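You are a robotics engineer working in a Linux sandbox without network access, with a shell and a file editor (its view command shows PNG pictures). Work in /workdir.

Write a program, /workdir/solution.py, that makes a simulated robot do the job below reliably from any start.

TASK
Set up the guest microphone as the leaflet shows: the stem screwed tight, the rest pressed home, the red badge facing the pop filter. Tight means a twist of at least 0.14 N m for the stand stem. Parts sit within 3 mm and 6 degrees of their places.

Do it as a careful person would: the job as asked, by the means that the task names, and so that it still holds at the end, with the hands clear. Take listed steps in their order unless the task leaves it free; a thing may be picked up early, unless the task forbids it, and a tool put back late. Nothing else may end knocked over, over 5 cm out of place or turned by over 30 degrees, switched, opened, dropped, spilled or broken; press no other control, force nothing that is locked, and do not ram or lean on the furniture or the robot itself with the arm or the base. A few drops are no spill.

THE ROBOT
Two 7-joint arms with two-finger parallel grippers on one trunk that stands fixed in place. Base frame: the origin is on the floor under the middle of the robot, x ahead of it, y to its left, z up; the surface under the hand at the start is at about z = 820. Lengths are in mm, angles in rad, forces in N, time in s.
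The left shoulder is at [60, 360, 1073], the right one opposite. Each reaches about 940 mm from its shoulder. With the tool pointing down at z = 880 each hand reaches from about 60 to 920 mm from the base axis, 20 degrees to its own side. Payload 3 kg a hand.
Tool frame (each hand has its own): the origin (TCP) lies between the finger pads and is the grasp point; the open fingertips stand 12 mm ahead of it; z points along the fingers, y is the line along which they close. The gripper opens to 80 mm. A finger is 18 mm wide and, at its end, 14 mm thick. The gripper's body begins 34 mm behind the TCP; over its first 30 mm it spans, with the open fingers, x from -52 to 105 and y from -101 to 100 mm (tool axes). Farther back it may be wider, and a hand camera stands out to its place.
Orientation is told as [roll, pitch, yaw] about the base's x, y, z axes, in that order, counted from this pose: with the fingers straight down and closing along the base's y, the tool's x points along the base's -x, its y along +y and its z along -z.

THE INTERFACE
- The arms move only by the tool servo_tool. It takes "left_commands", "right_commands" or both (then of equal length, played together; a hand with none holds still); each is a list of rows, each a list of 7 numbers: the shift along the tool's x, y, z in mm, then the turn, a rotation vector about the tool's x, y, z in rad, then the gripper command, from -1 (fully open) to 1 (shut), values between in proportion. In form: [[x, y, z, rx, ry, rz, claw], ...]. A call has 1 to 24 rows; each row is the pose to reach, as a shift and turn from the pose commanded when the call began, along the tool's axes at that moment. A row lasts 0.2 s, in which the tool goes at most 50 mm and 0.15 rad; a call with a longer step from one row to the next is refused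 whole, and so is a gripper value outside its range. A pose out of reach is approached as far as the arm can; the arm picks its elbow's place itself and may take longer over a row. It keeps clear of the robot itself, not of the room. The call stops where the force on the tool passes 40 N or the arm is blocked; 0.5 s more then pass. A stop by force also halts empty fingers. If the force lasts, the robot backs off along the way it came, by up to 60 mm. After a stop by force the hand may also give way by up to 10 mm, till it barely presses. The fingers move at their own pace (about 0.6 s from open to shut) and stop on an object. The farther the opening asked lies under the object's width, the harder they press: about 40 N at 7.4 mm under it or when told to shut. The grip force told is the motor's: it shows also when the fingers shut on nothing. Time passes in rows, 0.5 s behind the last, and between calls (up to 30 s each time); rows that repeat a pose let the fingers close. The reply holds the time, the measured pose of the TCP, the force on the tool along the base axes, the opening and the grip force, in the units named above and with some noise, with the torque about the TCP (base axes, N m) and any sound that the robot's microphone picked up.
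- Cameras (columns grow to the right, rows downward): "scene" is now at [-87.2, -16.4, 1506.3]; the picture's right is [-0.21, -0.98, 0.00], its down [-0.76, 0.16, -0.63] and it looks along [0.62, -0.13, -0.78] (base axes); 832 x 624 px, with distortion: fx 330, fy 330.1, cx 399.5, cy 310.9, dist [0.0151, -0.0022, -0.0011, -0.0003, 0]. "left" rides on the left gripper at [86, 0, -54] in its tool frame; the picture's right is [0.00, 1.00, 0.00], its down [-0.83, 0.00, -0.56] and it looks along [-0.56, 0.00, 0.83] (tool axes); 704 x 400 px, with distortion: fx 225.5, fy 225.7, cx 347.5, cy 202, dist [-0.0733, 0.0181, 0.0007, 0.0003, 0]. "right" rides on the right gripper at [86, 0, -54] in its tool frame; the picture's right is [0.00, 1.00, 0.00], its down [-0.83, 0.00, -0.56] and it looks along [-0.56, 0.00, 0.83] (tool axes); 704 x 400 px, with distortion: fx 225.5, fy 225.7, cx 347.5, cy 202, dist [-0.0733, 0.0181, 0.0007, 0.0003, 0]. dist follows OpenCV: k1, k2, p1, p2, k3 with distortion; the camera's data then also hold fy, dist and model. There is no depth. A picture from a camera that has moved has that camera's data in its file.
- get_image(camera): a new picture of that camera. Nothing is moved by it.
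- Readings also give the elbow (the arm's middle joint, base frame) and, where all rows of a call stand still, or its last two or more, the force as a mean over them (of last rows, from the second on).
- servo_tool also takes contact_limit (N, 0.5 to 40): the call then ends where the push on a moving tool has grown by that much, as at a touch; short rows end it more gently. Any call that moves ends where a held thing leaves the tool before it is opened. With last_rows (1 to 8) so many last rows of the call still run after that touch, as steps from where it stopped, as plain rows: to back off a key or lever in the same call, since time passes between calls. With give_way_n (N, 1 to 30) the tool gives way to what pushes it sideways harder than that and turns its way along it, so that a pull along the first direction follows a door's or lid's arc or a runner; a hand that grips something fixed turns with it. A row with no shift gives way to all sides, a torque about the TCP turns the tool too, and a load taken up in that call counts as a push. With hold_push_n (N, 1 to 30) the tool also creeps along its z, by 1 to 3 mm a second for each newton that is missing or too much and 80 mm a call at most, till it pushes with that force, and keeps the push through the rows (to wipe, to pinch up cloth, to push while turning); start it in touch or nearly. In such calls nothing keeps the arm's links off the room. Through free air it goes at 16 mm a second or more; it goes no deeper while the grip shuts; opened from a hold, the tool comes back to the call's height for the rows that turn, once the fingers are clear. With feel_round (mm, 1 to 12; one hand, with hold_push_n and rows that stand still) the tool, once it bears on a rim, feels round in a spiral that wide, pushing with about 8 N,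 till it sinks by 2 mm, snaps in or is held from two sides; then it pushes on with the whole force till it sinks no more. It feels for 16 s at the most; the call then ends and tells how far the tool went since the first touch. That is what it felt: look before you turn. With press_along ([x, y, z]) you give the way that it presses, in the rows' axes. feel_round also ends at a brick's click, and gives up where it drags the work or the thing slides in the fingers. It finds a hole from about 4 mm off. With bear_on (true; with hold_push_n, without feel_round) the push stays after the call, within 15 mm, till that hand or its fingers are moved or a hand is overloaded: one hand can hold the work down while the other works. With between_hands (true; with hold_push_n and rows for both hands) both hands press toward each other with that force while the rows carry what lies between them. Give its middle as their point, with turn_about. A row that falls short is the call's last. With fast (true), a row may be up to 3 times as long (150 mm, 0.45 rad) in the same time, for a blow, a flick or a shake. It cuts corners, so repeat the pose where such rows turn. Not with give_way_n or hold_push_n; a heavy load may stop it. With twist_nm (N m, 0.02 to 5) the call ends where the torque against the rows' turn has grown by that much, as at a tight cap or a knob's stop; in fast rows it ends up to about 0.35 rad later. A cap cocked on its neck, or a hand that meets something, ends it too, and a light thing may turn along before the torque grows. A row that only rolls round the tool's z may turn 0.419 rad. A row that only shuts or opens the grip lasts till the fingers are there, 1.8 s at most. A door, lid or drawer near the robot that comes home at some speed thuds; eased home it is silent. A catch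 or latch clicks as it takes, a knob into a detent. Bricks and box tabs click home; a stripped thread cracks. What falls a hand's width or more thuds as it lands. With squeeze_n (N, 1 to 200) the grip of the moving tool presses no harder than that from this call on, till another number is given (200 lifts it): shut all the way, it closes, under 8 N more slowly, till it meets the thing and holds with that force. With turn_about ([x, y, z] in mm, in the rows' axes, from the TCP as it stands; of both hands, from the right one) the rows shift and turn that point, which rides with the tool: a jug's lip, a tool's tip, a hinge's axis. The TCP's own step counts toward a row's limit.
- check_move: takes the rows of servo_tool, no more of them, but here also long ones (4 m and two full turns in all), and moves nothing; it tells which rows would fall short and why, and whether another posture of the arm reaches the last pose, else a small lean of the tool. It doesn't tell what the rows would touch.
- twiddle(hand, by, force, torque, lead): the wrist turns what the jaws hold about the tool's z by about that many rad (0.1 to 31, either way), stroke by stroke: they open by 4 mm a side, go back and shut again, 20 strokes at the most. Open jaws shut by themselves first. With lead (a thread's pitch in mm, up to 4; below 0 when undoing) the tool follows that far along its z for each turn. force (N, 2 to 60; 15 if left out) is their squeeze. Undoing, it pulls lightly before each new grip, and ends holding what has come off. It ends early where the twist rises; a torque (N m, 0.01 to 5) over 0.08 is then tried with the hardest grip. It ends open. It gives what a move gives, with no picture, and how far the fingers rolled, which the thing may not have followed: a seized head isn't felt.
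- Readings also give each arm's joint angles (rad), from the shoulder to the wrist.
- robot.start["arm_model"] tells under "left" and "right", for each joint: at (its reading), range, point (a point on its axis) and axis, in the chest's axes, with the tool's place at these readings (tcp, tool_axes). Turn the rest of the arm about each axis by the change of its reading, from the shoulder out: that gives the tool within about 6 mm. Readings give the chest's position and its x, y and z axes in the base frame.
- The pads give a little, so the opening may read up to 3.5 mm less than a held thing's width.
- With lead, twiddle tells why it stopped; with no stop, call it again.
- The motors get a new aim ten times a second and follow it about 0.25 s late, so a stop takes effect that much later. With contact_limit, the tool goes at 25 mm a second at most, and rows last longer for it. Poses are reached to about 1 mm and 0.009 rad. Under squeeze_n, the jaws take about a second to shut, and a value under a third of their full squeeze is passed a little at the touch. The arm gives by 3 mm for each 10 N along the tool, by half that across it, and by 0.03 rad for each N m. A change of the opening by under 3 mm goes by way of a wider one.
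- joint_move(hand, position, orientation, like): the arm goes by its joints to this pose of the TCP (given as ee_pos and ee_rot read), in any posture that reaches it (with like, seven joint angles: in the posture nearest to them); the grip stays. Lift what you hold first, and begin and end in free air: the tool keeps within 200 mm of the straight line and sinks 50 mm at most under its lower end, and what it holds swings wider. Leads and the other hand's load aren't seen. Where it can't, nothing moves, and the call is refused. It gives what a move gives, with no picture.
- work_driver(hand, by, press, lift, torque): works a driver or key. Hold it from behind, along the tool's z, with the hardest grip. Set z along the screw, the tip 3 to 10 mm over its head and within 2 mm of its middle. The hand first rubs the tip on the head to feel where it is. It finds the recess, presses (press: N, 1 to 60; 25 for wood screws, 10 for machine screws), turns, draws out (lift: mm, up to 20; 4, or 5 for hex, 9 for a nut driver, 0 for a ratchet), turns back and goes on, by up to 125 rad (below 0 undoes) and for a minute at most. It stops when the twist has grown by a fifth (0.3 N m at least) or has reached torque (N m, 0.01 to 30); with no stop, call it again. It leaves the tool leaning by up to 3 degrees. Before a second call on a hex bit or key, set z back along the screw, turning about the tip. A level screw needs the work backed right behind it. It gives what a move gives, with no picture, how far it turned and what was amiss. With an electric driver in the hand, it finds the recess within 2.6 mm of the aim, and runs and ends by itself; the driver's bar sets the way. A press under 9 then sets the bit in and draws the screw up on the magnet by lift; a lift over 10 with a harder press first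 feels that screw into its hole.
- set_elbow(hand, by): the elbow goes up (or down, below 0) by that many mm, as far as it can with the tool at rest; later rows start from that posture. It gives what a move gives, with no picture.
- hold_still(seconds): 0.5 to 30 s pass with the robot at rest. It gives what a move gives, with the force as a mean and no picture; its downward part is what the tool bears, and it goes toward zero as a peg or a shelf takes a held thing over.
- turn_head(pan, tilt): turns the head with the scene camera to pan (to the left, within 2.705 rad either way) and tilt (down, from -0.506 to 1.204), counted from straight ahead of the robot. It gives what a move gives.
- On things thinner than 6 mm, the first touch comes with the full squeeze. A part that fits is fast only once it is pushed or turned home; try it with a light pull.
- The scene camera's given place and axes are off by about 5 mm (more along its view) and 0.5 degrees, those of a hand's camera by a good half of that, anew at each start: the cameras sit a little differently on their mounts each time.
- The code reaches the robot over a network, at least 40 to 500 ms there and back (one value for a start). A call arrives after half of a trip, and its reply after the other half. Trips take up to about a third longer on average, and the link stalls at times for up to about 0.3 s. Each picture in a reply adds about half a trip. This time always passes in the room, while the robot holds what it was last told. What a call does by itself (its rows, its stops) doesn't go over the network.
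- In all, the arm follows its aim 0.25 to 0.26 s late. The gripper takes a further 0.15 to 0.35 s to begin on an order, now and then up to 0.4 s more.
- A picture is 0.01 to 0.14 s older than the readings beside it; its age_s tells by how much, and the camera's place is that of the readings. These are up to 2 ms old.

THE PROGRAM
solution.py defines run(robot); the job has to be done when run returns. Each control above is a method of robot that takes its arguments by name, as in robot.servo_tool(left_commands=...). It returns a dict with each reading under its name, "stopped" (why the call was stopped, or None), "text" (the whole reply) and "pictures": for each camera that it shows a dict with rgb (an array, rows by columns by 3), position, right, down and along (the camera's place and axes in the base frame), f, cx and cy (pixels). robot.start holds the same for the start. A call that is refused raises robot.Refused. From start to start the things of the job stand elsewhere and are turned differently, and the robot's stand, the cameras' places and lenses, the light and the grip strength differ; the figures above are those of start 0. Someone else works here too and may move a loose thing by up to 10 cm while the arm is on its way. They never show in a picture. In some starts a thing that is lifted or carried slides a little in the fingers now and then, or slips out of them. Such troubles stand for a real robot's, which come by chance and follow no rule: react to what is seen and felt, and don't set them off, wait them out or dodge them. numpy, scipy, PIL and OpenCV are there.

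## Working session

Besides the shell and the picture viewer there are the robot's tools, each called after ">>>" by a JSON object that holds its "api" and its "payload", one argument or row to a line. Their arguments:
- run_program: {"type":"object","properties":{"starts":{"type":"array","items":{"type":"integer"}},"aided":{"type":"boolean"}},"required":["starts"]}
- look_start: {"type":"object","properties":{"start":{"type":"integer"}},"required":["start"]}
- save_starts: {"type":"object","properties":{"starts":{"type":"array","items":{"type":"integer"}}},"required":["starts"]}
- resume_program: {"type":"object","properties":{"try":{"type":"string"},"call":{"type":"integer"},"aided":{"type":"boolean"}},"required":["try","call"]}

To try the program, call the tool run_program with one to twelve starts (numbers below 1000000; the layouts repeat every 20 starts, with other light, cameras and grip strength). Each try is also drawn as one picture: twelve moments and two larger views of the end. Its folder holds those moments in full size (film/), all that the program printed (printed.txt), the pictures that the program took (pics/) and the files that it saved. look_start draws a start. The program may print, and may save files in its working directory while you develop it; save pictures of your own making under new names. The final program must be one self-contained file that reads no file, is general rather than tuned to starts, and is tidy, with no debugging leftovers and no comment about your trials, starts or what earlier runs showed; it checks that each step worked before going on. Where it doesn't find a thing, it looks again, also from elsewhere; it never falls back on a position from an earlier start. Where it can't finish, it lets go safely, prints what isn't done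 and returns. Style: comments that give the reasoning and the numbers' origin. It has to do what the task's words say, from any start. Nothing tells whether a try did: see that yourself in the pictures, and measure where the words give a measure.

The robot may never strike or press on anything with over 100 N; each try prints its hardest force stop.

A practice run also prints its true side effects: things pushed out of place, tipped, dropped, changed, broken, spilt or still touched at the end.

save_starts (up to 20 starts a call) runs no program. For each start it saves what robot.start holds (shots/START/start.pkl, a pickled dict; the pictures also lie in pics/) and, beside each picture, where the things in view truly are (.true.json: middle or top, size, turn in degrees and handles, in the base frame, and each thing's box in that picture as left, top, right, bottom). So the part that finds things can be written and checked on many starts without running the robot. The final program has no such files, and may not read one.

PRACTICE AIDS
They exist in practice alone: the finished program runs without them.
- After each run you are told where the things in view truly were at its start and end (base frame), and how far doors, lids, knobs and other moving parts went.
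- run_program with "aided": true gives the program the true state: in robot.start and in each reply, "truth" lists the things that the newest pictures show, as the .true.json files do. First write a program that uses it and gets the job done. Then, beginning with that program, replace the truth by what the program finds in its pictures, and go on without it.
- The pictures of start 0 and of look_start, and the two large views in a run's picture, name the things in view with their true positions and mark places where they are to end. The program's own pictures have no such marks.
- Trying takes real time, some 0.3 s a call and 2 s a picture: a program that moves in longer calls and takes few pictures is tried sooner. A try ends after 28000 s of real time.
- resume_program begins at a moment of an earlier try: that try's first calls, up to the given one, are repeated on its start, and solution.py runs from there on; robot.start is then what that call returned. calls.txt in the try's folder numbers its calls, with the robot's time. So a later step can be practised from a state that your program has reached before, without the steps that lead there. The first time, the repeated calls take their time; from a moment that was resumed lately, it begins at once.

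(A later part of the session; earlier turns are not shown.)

```bash
cd /workdir; cat src/a*.py src/b*.py
```

```text
"""Set up the guest microphone as its leaflet shows.

The stem is screwed on the foot's stud, the shock mount pressed on the stem, the
microphone seated in the mount with its badge toward the foot's side socket, the
foam hood pressed on the microphone and the pop filter pressed into the socket.

Parts are found by matching solid models against pictures from the hand cameras.
A held part is measured again just over its seat, because it may have slid.
Lengths are in mm, angles in rad, forces in N, all in the base frame unless said.
"""
import contextlib
import copy
import itertools
import math

import cv2
import numpy as np
from scipy.spatial import ConvexHull, cKDTree
from scipy.spatial.transform import Rotation

TABLE = 820.0                       # height of the work surface, as the task gives it
X, Y, Z = np.eye(3)
TOOL_DOWN = np.diag([-1.0, 1.0, -1.0])   # the tool's axes at roll = pitch = yaw = 0
ACROSS = np.array([Z, -Y, X]).T          # the tool's axes along a part's x, the camera toward its top


class Trouble(Exception):
    """A step went wrong in a way that a new look and a new attempt may mend."""


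# ---------------------------------------------------------------------- geometry

def rot(vector):
    return Rotation.from_rotvec(vector).as_matrix()


def rotvec(matrix):
    return Rotation.from_matrix(matrix).as_rotvec()


def wrap(angle):
    return (angle + math.pi) % math.tau - math.pi


def azimuth(v):
    return math.atan2(v[1], v[0])


class Pose:
    """A place p and axes R (as columns). a @ b is b, given in a's frame."""

    def __init__(self, p=(0, 0, 0), R=np.eye(3)):
        self.p, self.R = np.array(p, float), R

    def __matmul__(self, other):
        return Pose(self.p + self.R @ other.p, self.R @ other.R)

    def __call__(self, points):
        return np.asarray(points) @ self.R.T + self.p

    def inverse(self):
        return Pose(-self.p @ self.R, self.R.T)

    def shifted(self, by):
        return Pose(self.p + by, self.R)

    def turned(self, by, about):
        """Turned by a rotation vector about a point."""
        return Pose(about, rot(by)) @ self.shifted(-about)

    @property
    def tilt(self):
        return math.acos(np.clip(self.R[2, 2], -1, 1))


def pointing_down(p, yaw):
    return Pose(p, rot(Z * yaw) @ TOOL_DOWN)


def is_level(tool):
    return tool.tilt < 2.2


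def hanging(tool):
    """A tool's pose after it has been swung to point down, about the line along which it closes."""
    return pointing_down(tool.p, azimuth(tool.R[:, 1]) - math.pi / 2)


def pitch(grasp):
    """How far under the level a tool points when the part that it holds is upright."""
    return math.atan2(-grasp.R[2, 2], grasp.R[0, 2])


def alike(a, b):
    return math.dist(a.p, b.p) < 10 and np.linalg.norm(rotvec(a.R.T @ b.R)) < 0.4


def box(x, y, z):
    return np.array([[a, b, c] for a in x for b in y for c in z], float)


def lathe(*profile):
    """Points on a solid of revolution about z, from its (radius, height) corners."""
    rings = [profile[0]]
    for a, b in zip(profile, profile[1:]):
        rings += list(np.linspace(a, b, math.ceil(math.dist(a, b) / 15) + 1)[1:])
    turn = np.linspace(0, math.tau, 60, endpoint=False)
    return np.vstack([np.c_[r * np.cos(turn), r * np.sin(turn), 0 * turn + z] for r, z in rings])


# ------------------------------------------------------------------------- parts

class Part:
    """A rigid thing made of convex pieces, each with a colour. z is its own axis."""

    def __init__(self, name, pieces, details=(), rests=(), seat=None, entry=0, grip=0, width=0,
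                 symmetry=0, lathed=True):
        self.name = name
        self.pieces = [cloud for _, cloud in pieces]
        self.details = list(details)    # outlines that are seen in front of the part's own body
        self.rests = rests              # tilts of its axis at which it can rest on a table
        self.seat = seat                # where it belongs, in the foot's frame
        self.entry = entry              # how far over that seat it first meets the stand
        self.grip, self.width = grip, width     # height and width at which it is held
        self.symmetry = symmetry        # how many spins about its axis are right there; 0 for all
        self.lathed = lathed            # its outline is the same however it is spun
        self.pose = None                # None while its place is unknown
        self.cloud = np.vstack(self.pieces + self.details)[::3]
        self.middle = (self.cloud.min(0) + self.cloud.max(0)) / 2
        self.radii = np.ptp(self.cloud, axis=0)[[2, 2, 1]] / 2      # its levers about its own axes
        self.planes = [np.unique(ConvexHull(cloud).equations.round(4), axis=0) for cloud in self.pieces]

        # Probes for the colour match: well inside each coloured piece, and in the air round the part.
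        random, inside = np.random.default_rng(0), []
        for cloud, planes in zip(self.pieces, self.planes):
            trial = random.uniform(cloud.min(0), cloud.max(0), (300, 3))
            inside.append(trial[(trial @ planes[:, :3].T + planes[:, 3]).max(1) < -1.5][:50])
        self.core = [(colour, probes) for (colour, _), probes in zip(pieces, inside) if colour]
        self.body = np.vstack([probes[:15 + 25 * bool(colour)] for (colour, _), probes in zip(pieces, inside)])
        trial = random.uniform(self.cloud.min(0) - 14, self.cloud.max(0) + 14, (3000, 3))
        self.shell = trial[np.abs(self.distance(trial) - 9) < 5]

    def distance(self, points):
        """Roughly how far points, given in the part's frame, lie outside it."""
        return np.min([(points @ planes[:, :3].T + planes[:, 3]).max(-1) for planes in self.planes], 0)

    @property
    def centre(self):
        return self.pose(self.middle)

    def misspin(self, spin):
        """How far a spin about its axis is from one that is right for its seat."""
        return abs(wrap(spin * self.symmetry)) / max(self.symmetry, 1)


SOCKET = np.array([56.0, 0, 0])     # the foot's x axis points at its side socket


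def make_parts():
    """The kit, measured from pictures: the foot, then the parts in the leaflet's order."""
    flat = math.pi / 2
    disc = lathe((40, -7), (40, 7)) @ rot(Y * flat).T + Z * 168
    return [
        Part("foot", [("dark", lathe((72, 0), (72, 10.2), (67.3, 14), (15, 18)))],
             details=[lathe((9, 14), (9, 50)) + SOCKET, lathe((5.4, 50)) + SOCKET],
             rests=[0], lathed=False),
        Part("stem", [(None, lathe((12.4, 0), (12.4, 46.8))),
                      ("steel", lathe((9, 46.8), (9, 58))),
                      ("steel", lathe((6.1, 58), (6.1, 68.7), (4.6, 71)))],
             rests=[0, flat], seat=Pose(Z * 26), entry=10, grip=38, width=24.5),
        # On its side the mount rests on its ring and either its neck or its cup.
        Part("shock mount", [(None, lathe((13.8, 0), (13.8, 17.2))),
                             ("black", lathe((21.9, 17.2), (21.9, 50))),
                             (None, lathe((28.7, 31), (28.7, 39)))],
             rests=[0, flat - 0.45, flat + 0.55, math.pi],
             seat=Pose(Z * 84), entry=13, grip=36, width=56.3),
        Part("microphone", [("beige", lathe((18, 0), (18, 75.3))),
                            (None, lathe((21.4, 75.3), (21.4, 78.3))),
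                            ("steel", lathe((18.2, 78.3), (18.2, 122.3), (14.5, 127.5)))],
             rests=[0, flat], seat=Pose(Z * 104), entry=30, grip=100, width=36, symmetry=1),
        Part("foam hood", [("orange", lathe((27.2, 0), (27.2, 50.4), (23.8, 58.2), (15.9, 62)))],
             rests=[0, flat, math.pi], seat=Pose(Z * 182.5), entry=50, grip=38, width=54),
        # Peg, handle, rod and disc; the disc's normal is the part's x axis.
        Part("pop filter", [(None, lathe((4.5, 0), (4.5, 20))),
                            ("dark", lathe((6.35, 20), (6.35, 72))),
                            (None, lathe((3, 72), (3, 129))),
                            ("dark", disc)],
             rests=[flat], seat=Pose(SOCKET + Z * 30), entry=20, grip=48, width=12.6,
             symmetry=2, lathed=False),
    ]


# ------------------------------------------------------------------------ seeing

# Colours as ranges of warmth, log(red / blue), and of log brightness, both counted from the
# table's wood in the same picture, which takes out the camera's cast and exposure.
COLOURS = {
    "wood": ((-0.13, 0.25), (-1.3, 0.6)),
    "dark": ((-0.9, -0.2), (-9, 0)),
    "black": ((-0.9, -0.1), (-9, -0.85)),
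    "steel": ((-0.9, -0.12), (-0.9, 9)),
    "beige": ((-0.38, -0.06), (-0.75, 0.7)),
    "orange": ((0.45, 9), (-9, 9)),
}


def fingers(width):
    """Convex pieces of both fingers in the tool frame, a little oversize."""
    pad = box((-10.5, 10.5), (-0.5, 15), (-11, 13.5))
    shank = np.vstack([box((-10.5, 10.5), (3, 16), [-6]), box((-13, 13), (12, 34), [-40])])
    return [(piece + Y * width / 2) * (1, side, 1) for piece in (pad, shank) for side in (1, -1)]


def covers(hull, spots, margin):
    """Which spots lie inside a convex polygon that is grown by a margin."""
    side = np.roll(hull, -1, 0) - hull
    side /= np.linalg.norm(side, axis=1)[:, None] + 1e-12
    normal = np.c_[side[:, 1], -side[:, 0]]
    return (spots @ normal.T - (hull * normal).sum(1) < margin).all(1)


def camera_pose(picture):
    axes = np.array([picture[axis] for axis in ("right", "down", "along")], float).T
    return Pose(picture["position"], rot(rotvec(axes)))


class View:
    """One picture. A hand camera's place is worked out from the tool's, which is read exactly."""

    def __init__(self, picture, arm=None, helped=None):
        self.lens, self.arm = picture, arm
        self.image = cv2.GaussianBlur(picture["rgb"].astype(np.float32), (0, 0), 0.7)
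        self.open = np.zeros(self.image.shape[:2], np.uint8)    # pixels that show the room
        self.open[4:-4, 4:-4] = 1
        if arm:
            self.tool = arm.pose
            self.open[358:] = 0                                 # the gripper's body
            for hand in filter(None, (arm, helped)):            # its own fingers, and the other's
                for piece in fingers(hand.width):
                    corners = self.project(hand.pose(piece)).astype(np.int32)
                    cv2.fillConvexPoly(self.open, cv2.convexHull(corners), 0)
        log = np.log(self.image + 6)
        warmth, light = log[..., 0] - log[..., 2], log.mean(2)
        # Wood is the commonest colour that is clearly warmer than the picture's greys.
        lit = warmth[light > 3.3]
        counts, bins = np.histogram(lit, 35, (0.25, 0.95))
        counts = np.convolve(counts, [1, 2, 3, 2, 1], "same") * (bins[1:] - np.percentile(lit, 8) - 0.2).clip(0, 0.2)
        wood = np.abs(warmth - bins[counts.argmax()] - 0.01) < 0.06
        warmth, light = warmth - np.median(warmth[wood]), light - np.percentile(light[wood], 60)
        self.tone = np.dstack([warmth, light])
        self.masks = {name: ((w[0] < warmth) & (warmth < w[1]) & (b[0] < light) & (light < b[1])
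                             ).astype(np.uint8) for name, (w, b) in COLOURS.items()}
        # About 0.75 on the badge and 0 on grey, beige, wood and orange.
        self.redness = log[..., 0] - 2 * log[..., 1] + log[..., 2]

    def since(self, before):
        """A copy that shows only what has come into view since a picture from the same place."""
        square = (self.camera @ Pose(Z * 300))(box((-200, 200), (-150, 150), [0]))
        shift = cv2.getPerspectiveTransform(*(view.project(square).astype(np.float32) for view in (before, self)))
        change = np.abs(self.tone - cv2.warpPerspective(before.tone, shift, self.open.shape[::-1])).max(2)
        # Grain makes changes of up to 0.1. A shadow on wood is still wood.
        new = cv2.medianBlur((change > 0.2) & ~self.masks["wood"] & 1, 3)
        view = copy.copy(self)
        view.masks = {"new": new, "wood": self.masks["wood"]}
        view.image = cv2.GaussianBlur(np.dstack([new * np.float32(50)] * 3), (0, 0), 1)
        return view

    @property
    def camera(self):
        return self.tool @ self.arm.camera if self.arm else camera_pose(self.lens)

    def scale(self, point):
        """Pixels per mm at a point."""
        return self.lens["f"] / np.linalg.norm(point - self.camera.p)

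    def flatten(self, points):
        """Base-frame points on the ideal image plane, one unit before the camera."""
        local = self.camera.inverse()(points)
        return local[..., :2] / np.maximum(local[..., 2:], 1.0)

    def project(self, points):
        k1, k2, p1, p2, k3 = self.lens["dist"]
        x, y = np.moveaxis(np.clip(self.flatten(points), -3, 3), -1, 0)
        r2 = x * x + y * y
        gain = 1 + r2 * (k1 + r2 * (k2 + r2 * k3))
        u = x * gain + 2 * p1 * x * y + p2 * (r2 + 2 * x * x)
        v = y * gain + 2 * p2 * x * y + p1 * (r2 + 2 * y * y)
        return np.stack([u * self.lens["f"] + self.lens["cx"], v * self.lens["fy"] + self.lens["cy"]], -1)

    def pixels(self, points):
        """Row and column indices of points; those outside land on the closed border."""
        spot = np.rint(self.project(points)).astype(np.int32)
        rows, columns = self.open.shape
        return spot[..., 1].clip(0, rows - 1), spot[..., 0].clip(0, columns - 1)

    def hull(self, points):
        """Indices of the points on a convex piece's outline, in order, and their flat places."""
        flat = self.flatten(points)
        order = cv2.convexHull(flat.astype(np.float32) * 1000, returnPoints=False).ravel()
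        return order, flat[order]

    def outline(self, part, others):
        """Points about 3 pixels apart on the visible outline of a part, with outward normals."""
        clouds = [part.pose(cloud) for cloud in part.pieces + part.details]
        hulls = [self.hull(cloud) for cloud in clouds]
        eye = self.camera.p
        front = [self.hull(other.pose(cloud))[1] for other in others for cloud in other.pieces
                 if other is not part and np.linalg.norm(other.pose(cloud.mean(0)) - eye)
                 < np.linalg.norm(part.centre - eye)]
        points, normals, owners = [], [], []
        for k, (cloud, (order, _)) in enumerate(zip(clouds, hulls)):
            ring = cloud[np.r_[order, order[0]]]
            length = np.r_[0, np.linalg.norm(np.diff(self.project(ring), axis=0), axis=1).cumsum()]
            at = np.linspace(0, length[-1], int(np.clip(length[-1] / 3, 8, 200)), endpoint=False)
            here, ahead = (np.array([np.interp(at + d, length, c) for c in ring.T]).T for d in (0, 0.3))
            along = self.project(ahead) - self.project(here)
            along /= np.linalg.norm(along, axis=1)[:, None] + 1e-9
            own = [h for j, (_, h) in enumerate(hulls) if j != k and k < len(part.pieces)]
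            seen, flat = self.open[self.pixels(here)] > 0, self.flatten(here)
            for hull in own + front:
                seen &= ~covers(hull, flat, 0.006)
            points.append(here[seen])
            normals.append(np.c_[along[:, 1], -along[:, 0]][seen])
            owners += [k] * seen.sum()
        return np.vstack(points), np.vstack(normals), np.array(owners, int)

    def edges(self, points, normals, reach):
        """Offset in pixels and weight of the clearest edge within reach along each normal."""
        steps = np.arange(-reach - 1, reach + 1.1, 0.5)
        line = self.project(points)[:, None] + normals[:, None] * steps[:, None]
        profile = 0
        for aside in (-1.2, 0, 1.2):
            where = (line + aside * normals[:, None, ::-1] * (1, -1)).astype(np.float32)
            profile = profile + cv2.remap(self.image, where, None, cv2.INTER_LINEAR) / 3
        slope = np.linalg.norm(profile[:, 2:] - profile[:, :-2], axis=2)
        a, b, c, steps = slope[:, :-2], slope[:, 1:-1], slope[:, 2:], steps[2:-2]
        peaks = b * ((b >= a) & (b >= c))
        best = (peaks * np.exp(-(steps / reach) ** 2)).argmax(1)
        a, b, c, strength = (v[np.arange(len(best)), best] for v in (a, b, c, peaks))
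        offset = steps[best] + 0.25 * (a - c) / np.minimum(a - 2 * b + c, -1e-6)
        # Grain and noise make slopes of up to about 2.5 grey levels a pixel.
        return offset.clip(-reach, reach), np.clip((strength - 2.5) / 6, 0, 1)


def support(part, views, others=()):
    """The share of a part's outline that lies on edges, as a geometric mean over its pieces."""
    tally = np.zeros((2, len(part.pieces + part.details)))
    for view in views:
        points, normals, owners = view.outline(part, others)
        if len(points):
            allowed = max(1.3, 0.8 * view.scale(part.centre))      # the models are good to 0.8 mm
            offset, weight = view.edges(points, normals, round(2.3 * allowed))
            np.add.at(tally[0], owners, 1)
            np.add.at(tally[1], owners, np.sqrt(weight) * np.exp(-(offset / allowed) ** 2))
    seen, on_edge = tally
    if seen.sum() < 20:
        return 0.0
    return math.exp(np.average(np.log((on_edge + 0.5) / (seen + 2)), weights=np.sqrt(seen)))


def refine(slack, views, others=(), reaches=(12, 8, 5, 3, 2, 1), calibrate=False):
    """Draw the outlines of parts onto the edges in the pictures (robust Gauss-Newton).

    slack maps each part to how far it may be off: three shifts and three turns. reaches are the
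    distances at which edges are sought, round by round. With calibrate, the places of the hand
    cameras on their tools are fitted as well.
    """
    arms = list(dict.fromkeys(view.arm for view in views)) if calibrate else []
    parts = list(slack)
    # The task gives the hand cameras' errors: about 3 mm and 0.3 degrees.
    stiffness = 1 / np.concatenate([slack[p] for p in parts] + [[3] * 3 + [0.006] * 3] * len(arms)) ** 2
    moved = np.zeros(len(stiffness))
    for reach in reaches:
        rows, found = [np.zeros((0, len(moved)))], [np.zeros((0, 3))]
        for view in views:
            for k, part in enumerate(parts):
                points, normals, _ = view.outline(part, others)
                if not len(points):
                    continue
                span = round(np.clip(reach * view.scale(part.centre), 2, 20))
                offset, weight = view.edges(points, normals, span)
                pull = np.array([((view.project(points + 0.1 * axis) - view.project(points))
                                  * normals).sum(1) / 0.1 for axis in (X, Y, Z)]).T
                row = np.zeros((len(points), len(moved)))
                lever, axis = np.cross(points - part.centre, pull), part.pose.R[:, 2]
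                row[:, 6 * k:6 * k + 6] = np.c_[pull, lever - part.lathed * np.outer(lever @ axis, axis)]
                if calibrate:
                    j, camera = 6 * (len(parts) + arms.index(view.arm)), view.camera
                    row[:, j:j + 6] = -np.c_[pull @ camera.R, np.cross(points - camera.p, pull) @ camera.R]
                rows.append(row)
                found.append(np.c_[offset, weight, 0 * offset + span])
        rows, (offsets, weights, spans) = np.vstack(rows), np.vstack(found).T
        step = np.zeros(len(moved))
        for _ in range(4):
            trust = weights / (1 + ((offsets - rows @ step) / (0.3 * spans)) ** 2)
            step = np.linalg.solve((rows.T * trust) @ rows + np.diag(stiffness),
                                   rows.T @ (trust * offsets) - stiffness * moved)
        moved += step
        for part, change in zip(parts, step.reshape(-1, 6)):
            part.pose = part.pose.turned(change[3:], part.centre).shifted(change[:3])
        for arm, change in zip(arms, step.reshape(-1, 6)[len(parts):]):
            arm.camera = arm.camera @ Pose(change[:3], rot(change[3:]))


def presence(part, view):
    """The share of a part's body in a picture that has the part's colours."""
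    spots = [(colour, view.pixels(part.pose(probes))) for colour, probes in part.core]
    seen = sum(int(view.open[at].sum()) for _, at in spots)
    return sum(int((view.masks[colour] & view.open)[at].sum()) for colour, at in spots) / max(seen, 10)


def badge_angle(mic, views):
    """The badge's angle about the microphone's own axis, or None if no picture shows it.

    The badge is a dot of 11 mm whose face lies 19.2 mm from the axis and 55 mm over the base.
    """
    angle, height = np.meshgrid(np.radians(np.arange(0, 360, 2)), np.arange(48, 63))
    outward = np.stack([np.cos(angle), np.sin(angle), 0 * angle], -1)
    points, pull = mic.pose(19.2 * outward + height[..., None] * Z), 0
    for view in views:
        facing = np.cos(angle - azimuth(mic.pose.inverse()(view.camera.p)))
        red = cv2.remap(view.redness, view.project(points).astype(np.float32), None, cv2.INTER_LINEAR)
        seen = (facing > 0.35) & (view.open[view.pixels(points)] > 0)
        if seen.any():
            weight = (red - np.median(red[seen]) - 0.15).clip(0, 0.2) / 0.2 * seen
            if weight.sum() > 15:       # the whole dot covers about 140 of these points
                pull += (weight * np.exp(1j * angle)).sum() * np.average(facing, weights=weight) ** 4
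    return np.angle(pull) if pull else None


def shades(part, pose, spots, margin):
    """Which spots on the table lie under a part, or within a margin of that."""
    hulls = [cv2.convexHull(pose(cloud)[:, :2].astype(np.float32))[:, 0] for cloud in part.pieces]
    return np.any([covers(hull, spots, margin) for hull in hulls], 0)


class Space:
    """What several pictures tell of each cell of a block of space over the table."""

    CELL = 4.0

    def __init__(self, views, low, high, height):
        self.origin = np.array([*low, TABLE])
        self.shape = tuple(self.index(np.array([*high, TABLE + height]) - self.origin))
        self.cells = self.origin + self.CELL * np.moveaxis(np.indices(self.shape, np.float32), 0, -1)
        seen = np.zeros(self.shape, np.uint8)
        votes = {name: np.zeros(self.shape, np.uint8) for name in views[0].masks}
        for view in views:
            at = view.pixels(self.cells)
            seen += view.open[at]
            for name, mask in view.masks.items():
                votes[name] += (mask & view.open)[at]
        # A cell inside a part has its colour in most pictures (other things may hide it in
        # some). A cell is empty if any picture shows the table's wood through it.
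        self.share = {name: v / np.maximum(seen, min(2, len(views))).astype(np.float32)
                      for name, v in votes.items()}
        self.empty = votes["wood"] > 0

    def index(self, offsets):
        return np.rint(offsets / self.CELL).astype(np.int32)

    def mean(self, grid, places, probes):
        """For each place, the mean of a grid at the probes round it."""
        cells = self.index(places - self.origin) + self.index(probes)[:, None]
        return grid.ravel()[np.ravel_multi_index(tuple(cells.T), self.shape, mode="clip")].mean(1)

    def bare(self, middle):
        """The least and the greatest x and y at which the table's wood shows about a point."""
        wood, (x, y) = self.empty[:, :, 0], (self.cells[:, 0, 0, 0], self.cells[0, :, 0, 1])
        strips = (x, wood[:, np.abs(y - middle[1]) < 120]), (y, wood[np.abs(x - middle[0]) < 120].T)
        return ([np.median(at[strip.argmax(0)]) for at, strip in strips],
                [np.median(at[::-1][strip[::-1].argmax(0)]) for at, strip in strips])

    def taken(self, others, margin):
        """The cells in or near known parts."""
        taken = np.zeros_like(self.empty)
        for other in others:
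            close = np.linalg.norm(self.cells[:, :, 0, :2] - other.centre[:2], axis=2) < 120
            taken[close] |= other.distance(other.pose.inverse()(self.cells[close])) < margin
        return taken

    def search_fallen(self, part, others, count):
        """The best few poses, at any slant, in which a part fills what is new in the pictures."""
        new, random = self.share["new"] * ~self.taken(others, 1), np.random.default_rng(0)
        new[:, :, 0] = 0
        shell = part.shell[:100]

        def score(places, turns):
            def mean(probes):
                cells = self.index((turns.as_matrix() @ probes.T).transpose(1, 0, 2) + (places - self.origin).T[..., None])
                return new.ravel()[np.ravel_multi_index(tuple(cells), self.shape, mode="clip")].mean(1)
            return mean(part.body - part.middle) - 0.5 * mean(shell - part.middle)

        # Random poses through the likeliest cells; the best climb uphill in ever smaller steps.
        weights = new.ravel().astype(float) ** 8 + 1e-12
        turns = Rotation.random(30000, random_state=0)
        places = (random.choice(self.cells.reshape(-1, 3), 30000, p=weights / weights.sum())
                  - turns.apply(random.choice(part.body, 30000) - part.middle))
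        scores = score(places, turns)
        best = np.argsort(-scores)[:400]
        places, turns, scores = places[best], turns[best], scores[best]
        for step in np.geomspace(10, 1.5, 150):
            trial = (places + random.normal(0, step / 2, (400, 3)),
                     turns * Rotation.from_rotvec(random.normal(0, step / 2, (400, 3)) / part.radii))
            found = score(*trial)
            better = found > scores
            if better.any():
                places[better], turns[better], scores[better] = trial[0][better], trial[1][better], found[better]
        best = []
        for k in np.argsort(-scores):
            pose = Pose(places[k], turns[k].as_matrix()) @ Pose(-part.middle)
            if len(best) < count and all(math.dist(pose.p, other.p) > 12 for other in best):
                best.append(pose)
        return best

    def search(self, part, tilt, others, count):
        """The best few poses of a part resting at a tilt: its colours, with air round it."""
        taken = self.taken(others, 6)
        share = {colour: self.share[colour] * ~taken for colour, _ in part.core}
        turns = np.linspace(0, math.tau, 24, endpoint=False) if 0.1 < tilt < 3 else [0]
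        spots = self.cells[:, :, 0].reshape(-1, 3)[::1 if len(turns) == 1 else 3]
        likely = np.exp(-((spots - spots.mean(0)) ** 2).sum(1) / 600 ** 2)     # the middle goes first
        tried = []
        for turn in turns:
            R = rot(Z * turn) @ rot(Y * tilt)
            lift = -(part.cloud @ R[2]).min()
            places = spots - (R @ part.middle) * (1, 1, 0) + Z * lift
            scores = np.prod([self.mean(share[colour], places, probes @ R.T)
                              for colour, probes in part.core], 0) ** (1 / len(part.core)) * likely
            keep = np.argsort(-scores)[:4000]
            shell = part.shell @ R.T        # wood can only show low down and beside a part
            shell = shell[(np.abs(shell[:, 2] + lift - 25) < 25) & ~shades(part, Pose(R=R), shell[:, :2], 4)]
            scores = scores[keep] * self.mean(self.empty | taken, places[keep], shell[:150]) ** 2
            tried += [(scores[k], Pose(places[keep[k]], R)) for k in np.argsort(-scores)[:300]]
        best = []
        for _, pose in sorted(tried, key=lambda entry: -entry[0]):
            if len(best) < count and all(math.dist(pose.p, other.p) > 15 for other in best):
                best.append(pose)
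        # The colours do not always tell one end of a lying part from the other.
        return [pose.turned(Z * flip, pose(part.middle)) for pose in best for flip in (0, math.pi)[:len(turns)]]
```

```bash
cd /workdir; cat src/c*.py src/d*.py
```

```text
# -------------------------------------------------------------------------- arms

class Arm:
    """One arm with its gripper and its camera. It keeps the latest readings."""

    ROLL = 2.45     # how far the last joint may be from the middle of its range, with a reserve

    def __init__(self, robot, name):
        self.robot, self.name = robot, name
        self.side = 1 if name == "left" else -1
        self.shoulder = np.array([60.0, 360 * self.side, 1073])
        # High up on its own side: clear of the kit, the other arm and the scene camera's view.
        self.rest = pointing_down([380, 380 * self.side, 1140], 0)
        self.claw = -1.0
        self.part = self.grasp = None       # what it holds, and that part's pose in the tool frame
        self.read(robot.start)
        self.camera = self.pose.inverse() @ camera_pose(robot.start["pictures"][name])

    def read(self, reply):
        turn = Rotation.from_euler("xyz", reply[f"{self.name}_ee_rot"]).as_matrix()
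        self.pose = Pose(reply[f"{self.name}_ee_pos"], turn @ TOOL_DOWN)
        self.width = reply[f"{self.name}_grip_width"]
        self.squeeze = reply[f"{self.name}_gripper_force"]
        self.elbow = np.array(reply[f"{self.name}_elbow"])
        self.load = -reply[f"{self.name}_ft_force"][2]
        self.joints = reply[f"{self.name}_joint angles"]
        self.wrist = self.joints[6] + math.pi / 4       # counted from the middle of its range
        if self.part:
            self.part.pose = self.pose @ self.grasp
        return reply

    def spare_reach(self, pose):
        """The wrist lies 210 mm behind the TCP and gets about 800 mm from the shoulder."""
        return 803 - np.linalg.norm(pose(-210 * Z) - self.shoulder)

    def easy_yaw(self, point):
        """The yaw at which the last joint is in the middle of its range, with the tool down."""
        return azimuth(point - self.shoulder) - self.side * math.pi / 4

    def turn_to(self, goal):
        """The lean and the roll that lead to a pose, and where they leave the last joint."""
        turn = self.pose.R.T @ goal.R
        roll = math.atan2(turn[1, 0] - turn[0, 1], turn[0, 0] + turn[1, 1])
        lean = rotvec(turn @ rot(-Z * roll))
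        sweep = azimuth(goal.p - self.shoulder) - azimuth(self.pose.p - self.shoulder)
        ways = [roll, roll - math.tau, roll + math.tau] if abs(roll) > 0.5 else [roll]
        roll = min(ways, key=lambda way: abs(self.wrist - self.side * (way + sweep)))
        return lean, roll, self.wrist - self.side * (roll + sweep)

    def path(self, start, goal, step):
        """Poses on a straight line from a point to a goal, turning evenly from the present axes."""
        lean, roll, _ = self.turn_to(goal)
        count = math.ceil(max(1, math.dist(start, goal.p) / step, math.hypot(*lean, roll) / 0.14))
        return [Pose(start + (goal.p - start) * t, self.pose.R @ rot(lean * t) @ rot(Z * roll * t))
                for t in np.arange(1, count + 1) / count]

    def rows(self, poses):
        steps = [self.pose.inverse() @ pose for pose in poses]
        return {f"{self.name}_commands": [[*map(float, [*s.p, *rotvec(s.R)]), self.claw] for s in steps]}

    def servo(self, poses, **options):
        reply = self.read(self.robot.servo_tool(**self.rows(poses), **options))
        # The pads give, so the opening may read 3.5 mm under a held thing's width.
        if self.part and (self.squeeze < 5 or abs(self.width - self.part.width) > 3.6):
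            raise Trouble(f"the {self.part.name} is not firmly in the fingers")
        return reply

    def advance(self, goal, step, **options):
        """Go straight toward a pose; the last reply tells whether something stopped the tool."""
        for _ in range(10):
            poses = self.path(self.pose.p, goal, step)
            reply = self.servo(poses[:20], **options)
            if reply["stopped"] or len(poses) <= 20:
                break
        return reply

    def move(self, goal, step=40, **options):
        reply = self.advance(goal, step, **options)
        if reply["stopped"] or math.dist(self.pose.p, goal.p) > 30:
            raise Trouble(f"the {self.name} hand was stopped on its way")

    def settle(self, goal):
        """Take out the millimetre or so by which a move misses its goal."""
        for _ in range(3):
            miss, turn = goal.p - self.pose.p, rotvec(goal.R @ self.pose.R.T)
            if np.linalg.norm(miss) < 0.6 and np.linalg.norm(turn) < 0.006:
                return
            # Tiny steps tend to overshoot, so they are made a little short.
            self.move(goal if np.linalg.norm(miss) > 2 else goal.shifted(-0.4 * miss), 10, contact_limit=12)
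        if math.dist(self.pose.p, goal.p) > 3:
            raise Trouble(f"the {self.name} hand does not reach its goal")

    def raise_elbow(self):
        """An elbow that has swung aside stays there, and would bring the forearm down on the kit."""
        span = self.pose(-210 * Z) - self.shoulder
        if abs(np.cross(span, self.elbow - self.shoulder)[2]) > 110 * math.hypot(*span[:2]):
            self.read(self.robot.set_elbow(hand=self.name, by=300))

    def untwist(self):
        """Bring the arm at rest back to its plain posture if the upper arm has rolled over."""
        if abs(self.joints[2]) > 1:
            self.read(self.robot.joint_move(hand=self.name, position=self.rest.p.tolist(),
                                            orientation=[0, 0, 0], like=[0, -0.8, 0, 2.6, 0, 1.3, 0]))

    def press(self, force, rows, **options):
        """Push straight down; the tool creeps till it bears with that force."""
        down = [float(c) for c in -self.pose.R[2]]
        return self.servo([self.pose] * rows, hold_push_n=force, press_along=down, **options)

    def open(self, width):
        """Set the jaws' opening; 0 shuts them."""
        self.part = None
        self.claw = float(1 - min(width, 80) / 40)
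        self.servo([self.pose])

    def take(self, part):
        """Shut the jaws on a part, which they centre between them."""
        self.open(0)
        grasp = self.pose.inverse() @ part.pose
        self.part, self.grasp = part, grasp.shifted(-Y * grasp(Z * part.grip)[1])

    def look(self, helped=None):
        return View(self.robot.get_image(camera=self.name)["pictures"][self.name], self, helped)


# --------------------------------------------------------------------- the bench

# How far a part's pose may be off (three shifts, three turns), by what carries the part.
ON_TABLE = np.array([6, 6, 0.1, 0.0003, 0.0003, 0.15])
ANYHOW = np.array([4, 4, 4, 0.1, 0.1, 0.15])
IN_SEAT = np.array([0.02, 0.02, 4, 0.0003, 0.0003, 0.15])
UNMOVED = np.array([0.1, 0.1, 0.02, 0.0003, 0.0003, 0.001])
IN_HAND = np.array([1, 1, 2, 0.015, 0.015, 0.1])

# The gripper's body within the bounds that the task gives: the crosswise housing, the narrower
# camera mount, and the wrist behind them.
HAND = [box((-33, 33), (-102, 102), (-110, -34)), box((-52, 106), (-40, 40), (-110, -34)),
        box((-55, 55), (-55, 55), (-300, -110))]


class Bench:
    """What is known of the work place: where the parts are, and where the hands have room."""

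    def __init__(self):
        self.parts = make_parts()
        self.foot = self.parts[0]
        self.home = []              # the parts that are fitted
        self.low, self.high = [-2000] * 2, [2000] * 2       # the table's x and y, up to the leaflet
        self.before = self.latest = []      # pictures of the whole kit: before this step, and the latest
        self.calibrated = False     # the hand cameras are calibrated once, on the whole kit

    @property
    def known(self):
        return [part for part in self.parts if part.pose]

    def seat(self, part, spin=0.0, height=0.0):
        return self.foot.pose @ part.seat @ Pose(Z * height, rot(Z * spin))

    def offset(self, part):
        """A part's pose counted from its seat."""
        return self.seat(part).inverse() @ part.pose

    def in_seat(self, part):
        """Whether a part has entered its seat, though it need not be home."""
        offset = self.offset(part)
        return math.hypot(*offset.p[:2]) < 4 and offset.p[2] < part.entry - 2 and offset.tilt < 0.1

    def gap(self, part):
        """How far a part is from the nearest other one; below 0 where they overlap."""
        points = part.pose(part.cloud)
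        return min(other.distance(other.pose.inverse()(points)).min() for other in self.known if other is not part)

    def height(self, part):
        return part.pose(part.cloud)[:, 2].min() - TABLE

    def possible(self, part):
        """Whether a part could be at rest as its pose has it. What is on the stand may sink in."""
        if math.hypot(*self.offset(part).p[:2]) < 15 and -3 < self.offset(part).p[2] < part.entry + 8:
            return True
        on_table = (np.clip(part.centre[:2], self.low, self.high) - part.centre[:2])
        return np.abs(on_table).max() < 15 and -3.5 < min(self.gap(part), self.height(part)) < 4

    def slack(self, part):
        """How a part's pose may be off, by whether the table, its seat or something else bears it."""
        if part is self.foot:
            return ON_TABLE
        if self.in_seat(part):
            return IN_SEAT
        rests = abs(self.height(part)) < 3 and min(abs(part.pose.tilt - tilt) for tilt in part.rests) < 0.04
        return ON_TABLE if rests and self.gap(part) > 0 else ANYHOW

    def refit(self, parts, views, reaches=(8, 5, 3, 2, 1), calibrate=False, slack=None):
        """Refine the poses of parts. What is fitted goes along with the foot."""
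        refine({part: self.slack(part) if slack is None else slack for part in parts},
               views, self.known, reaches, calibrate and not self.calibrated)
        for part in self.home:
            part.pose = self.seat(part)

    def choose(self, part, poses, views):
        """Give a part the best of some poses, if the pictures bear one out.

        Right poses have 55 to 90 % of their outline on edges, wrong ones mostly under 45 %.
        Each is tried as it would rest and then, at a handicap, as it might lean on something.
        """
        best = 0.47, None
        for part.pose in poses:
            for again, slack in enumerate((self.slack(part), ANYHOW)):
                refine({part: slack}, views, self.known, (12, 8, 5, 3, 2, 1)[3 * (slack is ANYHOW and not again):])
                fit = support(part, views, self.known) * self.possible(part) - 0.06 * (slack is ANYHOW)
                if fit > 0.66:
                    return
                best = max(best, (fit, part.pose), key=lambda entry: entry[0])
                if -0.01 < fit < 0.15:
                    break
        part.pose = best[1]

    def find_foot(self, views):
        """Find the foot and its socket, and calibrate the hand cameras on it."""
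        foot, near = self.foot, self.foot.pose.p[:2]
        space = Space(views, near - 150, near + 150, 32)
        for pose in space.search(foot, 0, [], 3):
            foot.pose = Pose(pose.p, foot.pose.R)
            self.refit([foot], views, (12, 8, 5, 3), calibrate=True)
            fits = []
            for foot.pose in [foot.pose @ Pose(R=rot(Z * spin)) for spin in np.radians(range(0, 360, 3))]:
                fits.append((support(foot, views, self.known), foot.pose))
            foot.pose = max(fits, key=lambda entry: entry[0])[1]
            self.refit([foot], views, (4, 2, 1, 1), calibrate=True)
            if support(foot, views, self.known) > 0.5:
                return
        foot.pose = None
        raise Trouble("the foot was not found")

    def guesses(self, part, space, changes, count):
        """Poses that a lost part may have: upright, tumbled anyhow, or lying on the table."""
        others = [other for other in self.known if other is not part]
        if not part.rests[0]:
            yield from space.search(part, 0, others, count)
        if changes:
            for part.pose in Space(changes, self.low, self.high, 300).search_fallen(part, others, 2 * count):
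                refine({part: ANYHOW}, changes, others, (12, 8, 5, 5, 3, 3))
                yield part.pose
        for tilt in filter(None, part.rests):
            yield from space.search(part, tilt, others, count)

    def find_parts(self, views):
        """Find the loose parts: where they were, or elsewhere."""
        centre = self.foot.pose.p[:2]
        space = Space(views, centre - (200, 350), centre + (180, 430), 144)
        if not self.latest:
            self.low, self.high = space.bare(centre)
        changes = [view.since(before) for view, before in zip(views, self.before)
                   if math.dist(view.tool.p, before.tool.p) < 15]
        loose = [part for part in self.parts[1:] if part not in self.home]
        for part in loose:
            # The part whose turn it is may have dropped into its seat.
            seated = [self.seat(part, 0, share * part.entry) for share in (0, 0.5, 1) if part is loose[0]]
            self.choose(part, [part.pose] * bool(part.pose) + seated, views)
        # The cameras are calibrated on what is found, which may bring out the rest at a second try.
        for count in (5, 14):
            # Plain, bulky things go first, so that they are not taken for the small shiny stem.
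            for part in sorted(loose, key=lambda part: -part.width):
                if not part.pose:
                    self.choose(part, self.guesses(part, space, changes, count), views)
            if not self.calibrated:
                self.refit(self.known, views, (4, 2, 1, 1), calibrate=True)
        self.calibrated |= len(self.known) > 4

    def clearance(self, arm, pose, ignore=None, loaded=True):
        """The least gap between the hand at a pose, with what it holds, and everything else."""
        things = np.vstack([part.pose(part.cloud) for part in self.known if part not in (arm.part, ignore)])
        jaw = (opening(ignore) if ignore else arm.width) / 2
        boxes = HAND + [box((-12, 12), (side * jaw, side * (jaw + thick)), along)       # pads and shanks
                        for side in (1, -1) for thick, along in ((16, (-12, 13)), (32, (-34, -12)))]
        local, gaps = pose.inverse()(things), []
        for corners in boxes:
            outside = np.abs(local - corners.mean(0)) - np.ptp(corners, axis=0) / 2
            gaps.append((np.linalg.norm(outside.clip(0), axis=1) + outside.max(1).clip(None, 0)).min())
        points = pose(np.vstack(HAND))
        if arm.part and loaded:
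            load = (pose @ arm.grasp)(arm.part.cloud)
            gaps.append(cKDTree(things).query(load)[0].min())
            points = np.vstack([points, load])
        # The leaflet leans back by 28 degrees, and from z = 1280 up a shelf overhangs it.
        x, _, z = points.T
        wall = np.where(z > 1280, self.high[0] + 15, self.high[0] - 12 + (z - TABLE) / 2)
        return min(*gaps, (wall - x).min(), z.min() - TABLE)

    def room(self, part, point):
        """How far, seen from above, a point is from all other parts."""
        return min(np.linalg.norm(other.pose(other.cloud)[:, :2] - point[:2], axis=1).min()
                   for other in self.known if other is not part)

    def make_room(self, arm, pose):
        """The nearest pose, higher up or closer to the arm, that has room and is within reach."""
        for _ in range(40):
            if arm.spare_reach(pose) < 15:
                inward = (arm.shoulder - pose.p) * (1, 1, 0)
                pose = pose.shifted(10 * inward / np.linalg.norm(inward))
            elif self.clearance(arm, pose) < 20:
                pose = pose.shifted((-3, 0, 10))
        return pose

    def merit(self, arm, pose, ignore=None):
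        """The hand's clearance at a pose, up to 20 mm, less whatever the arm lacks to get there."""
        shortfall = (min(0, arm.spare_reach(pose.shifted(Z * 60)))
                     + 100 * min(0, arm.ROLL - abs(arm.turn_to(pose)[2])))
        return min(self.clearance(arm, pose, ignore, loaded=False), 20) + 3 * shortfall

    def ease(self, arm, pose, ignore=None):
        return self.merit(arm, pose, ignore) + 8 * (pose @ arm.camera).R[0, 2]

    def route(self, arm, goal):
        """Up, across and down: the lowest way that keeps 15 mm from everything."""
        best = 0, None
        for up, down in sorted(itertools.product(range(0, 300, 20), repeat=2), key=lambda rise: (
                max(arm.pose.p[2] + rise[0], goal.p[2] + rise[1]) + 0.2 * sum(rise))):
            start, end, least = arm.pose.shifted(Z * up), goal.shifted(Z * down), 15
            for pose in [start, end] + arm.path(start.p, end, 20):
                least = min(least, self.clearance(arm, pose), max(14 + arm.spare_reach(pose) / 5, 1)
                            if arm.spare_reach(pose) < 0 else 15)
                if least <= best[0]:
                    break
            else:
                best = least, [start] * (up > 0) + [end] + [goal] * (down > 0)
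                if least == 15:
                    break
        if not best[1]:
            raise Trouble(f"no free way for the {arm.name} hand")
        return best[1]


def opening(part):
    """The jaws' opening for going round a part."""
    return part.width + 22
```

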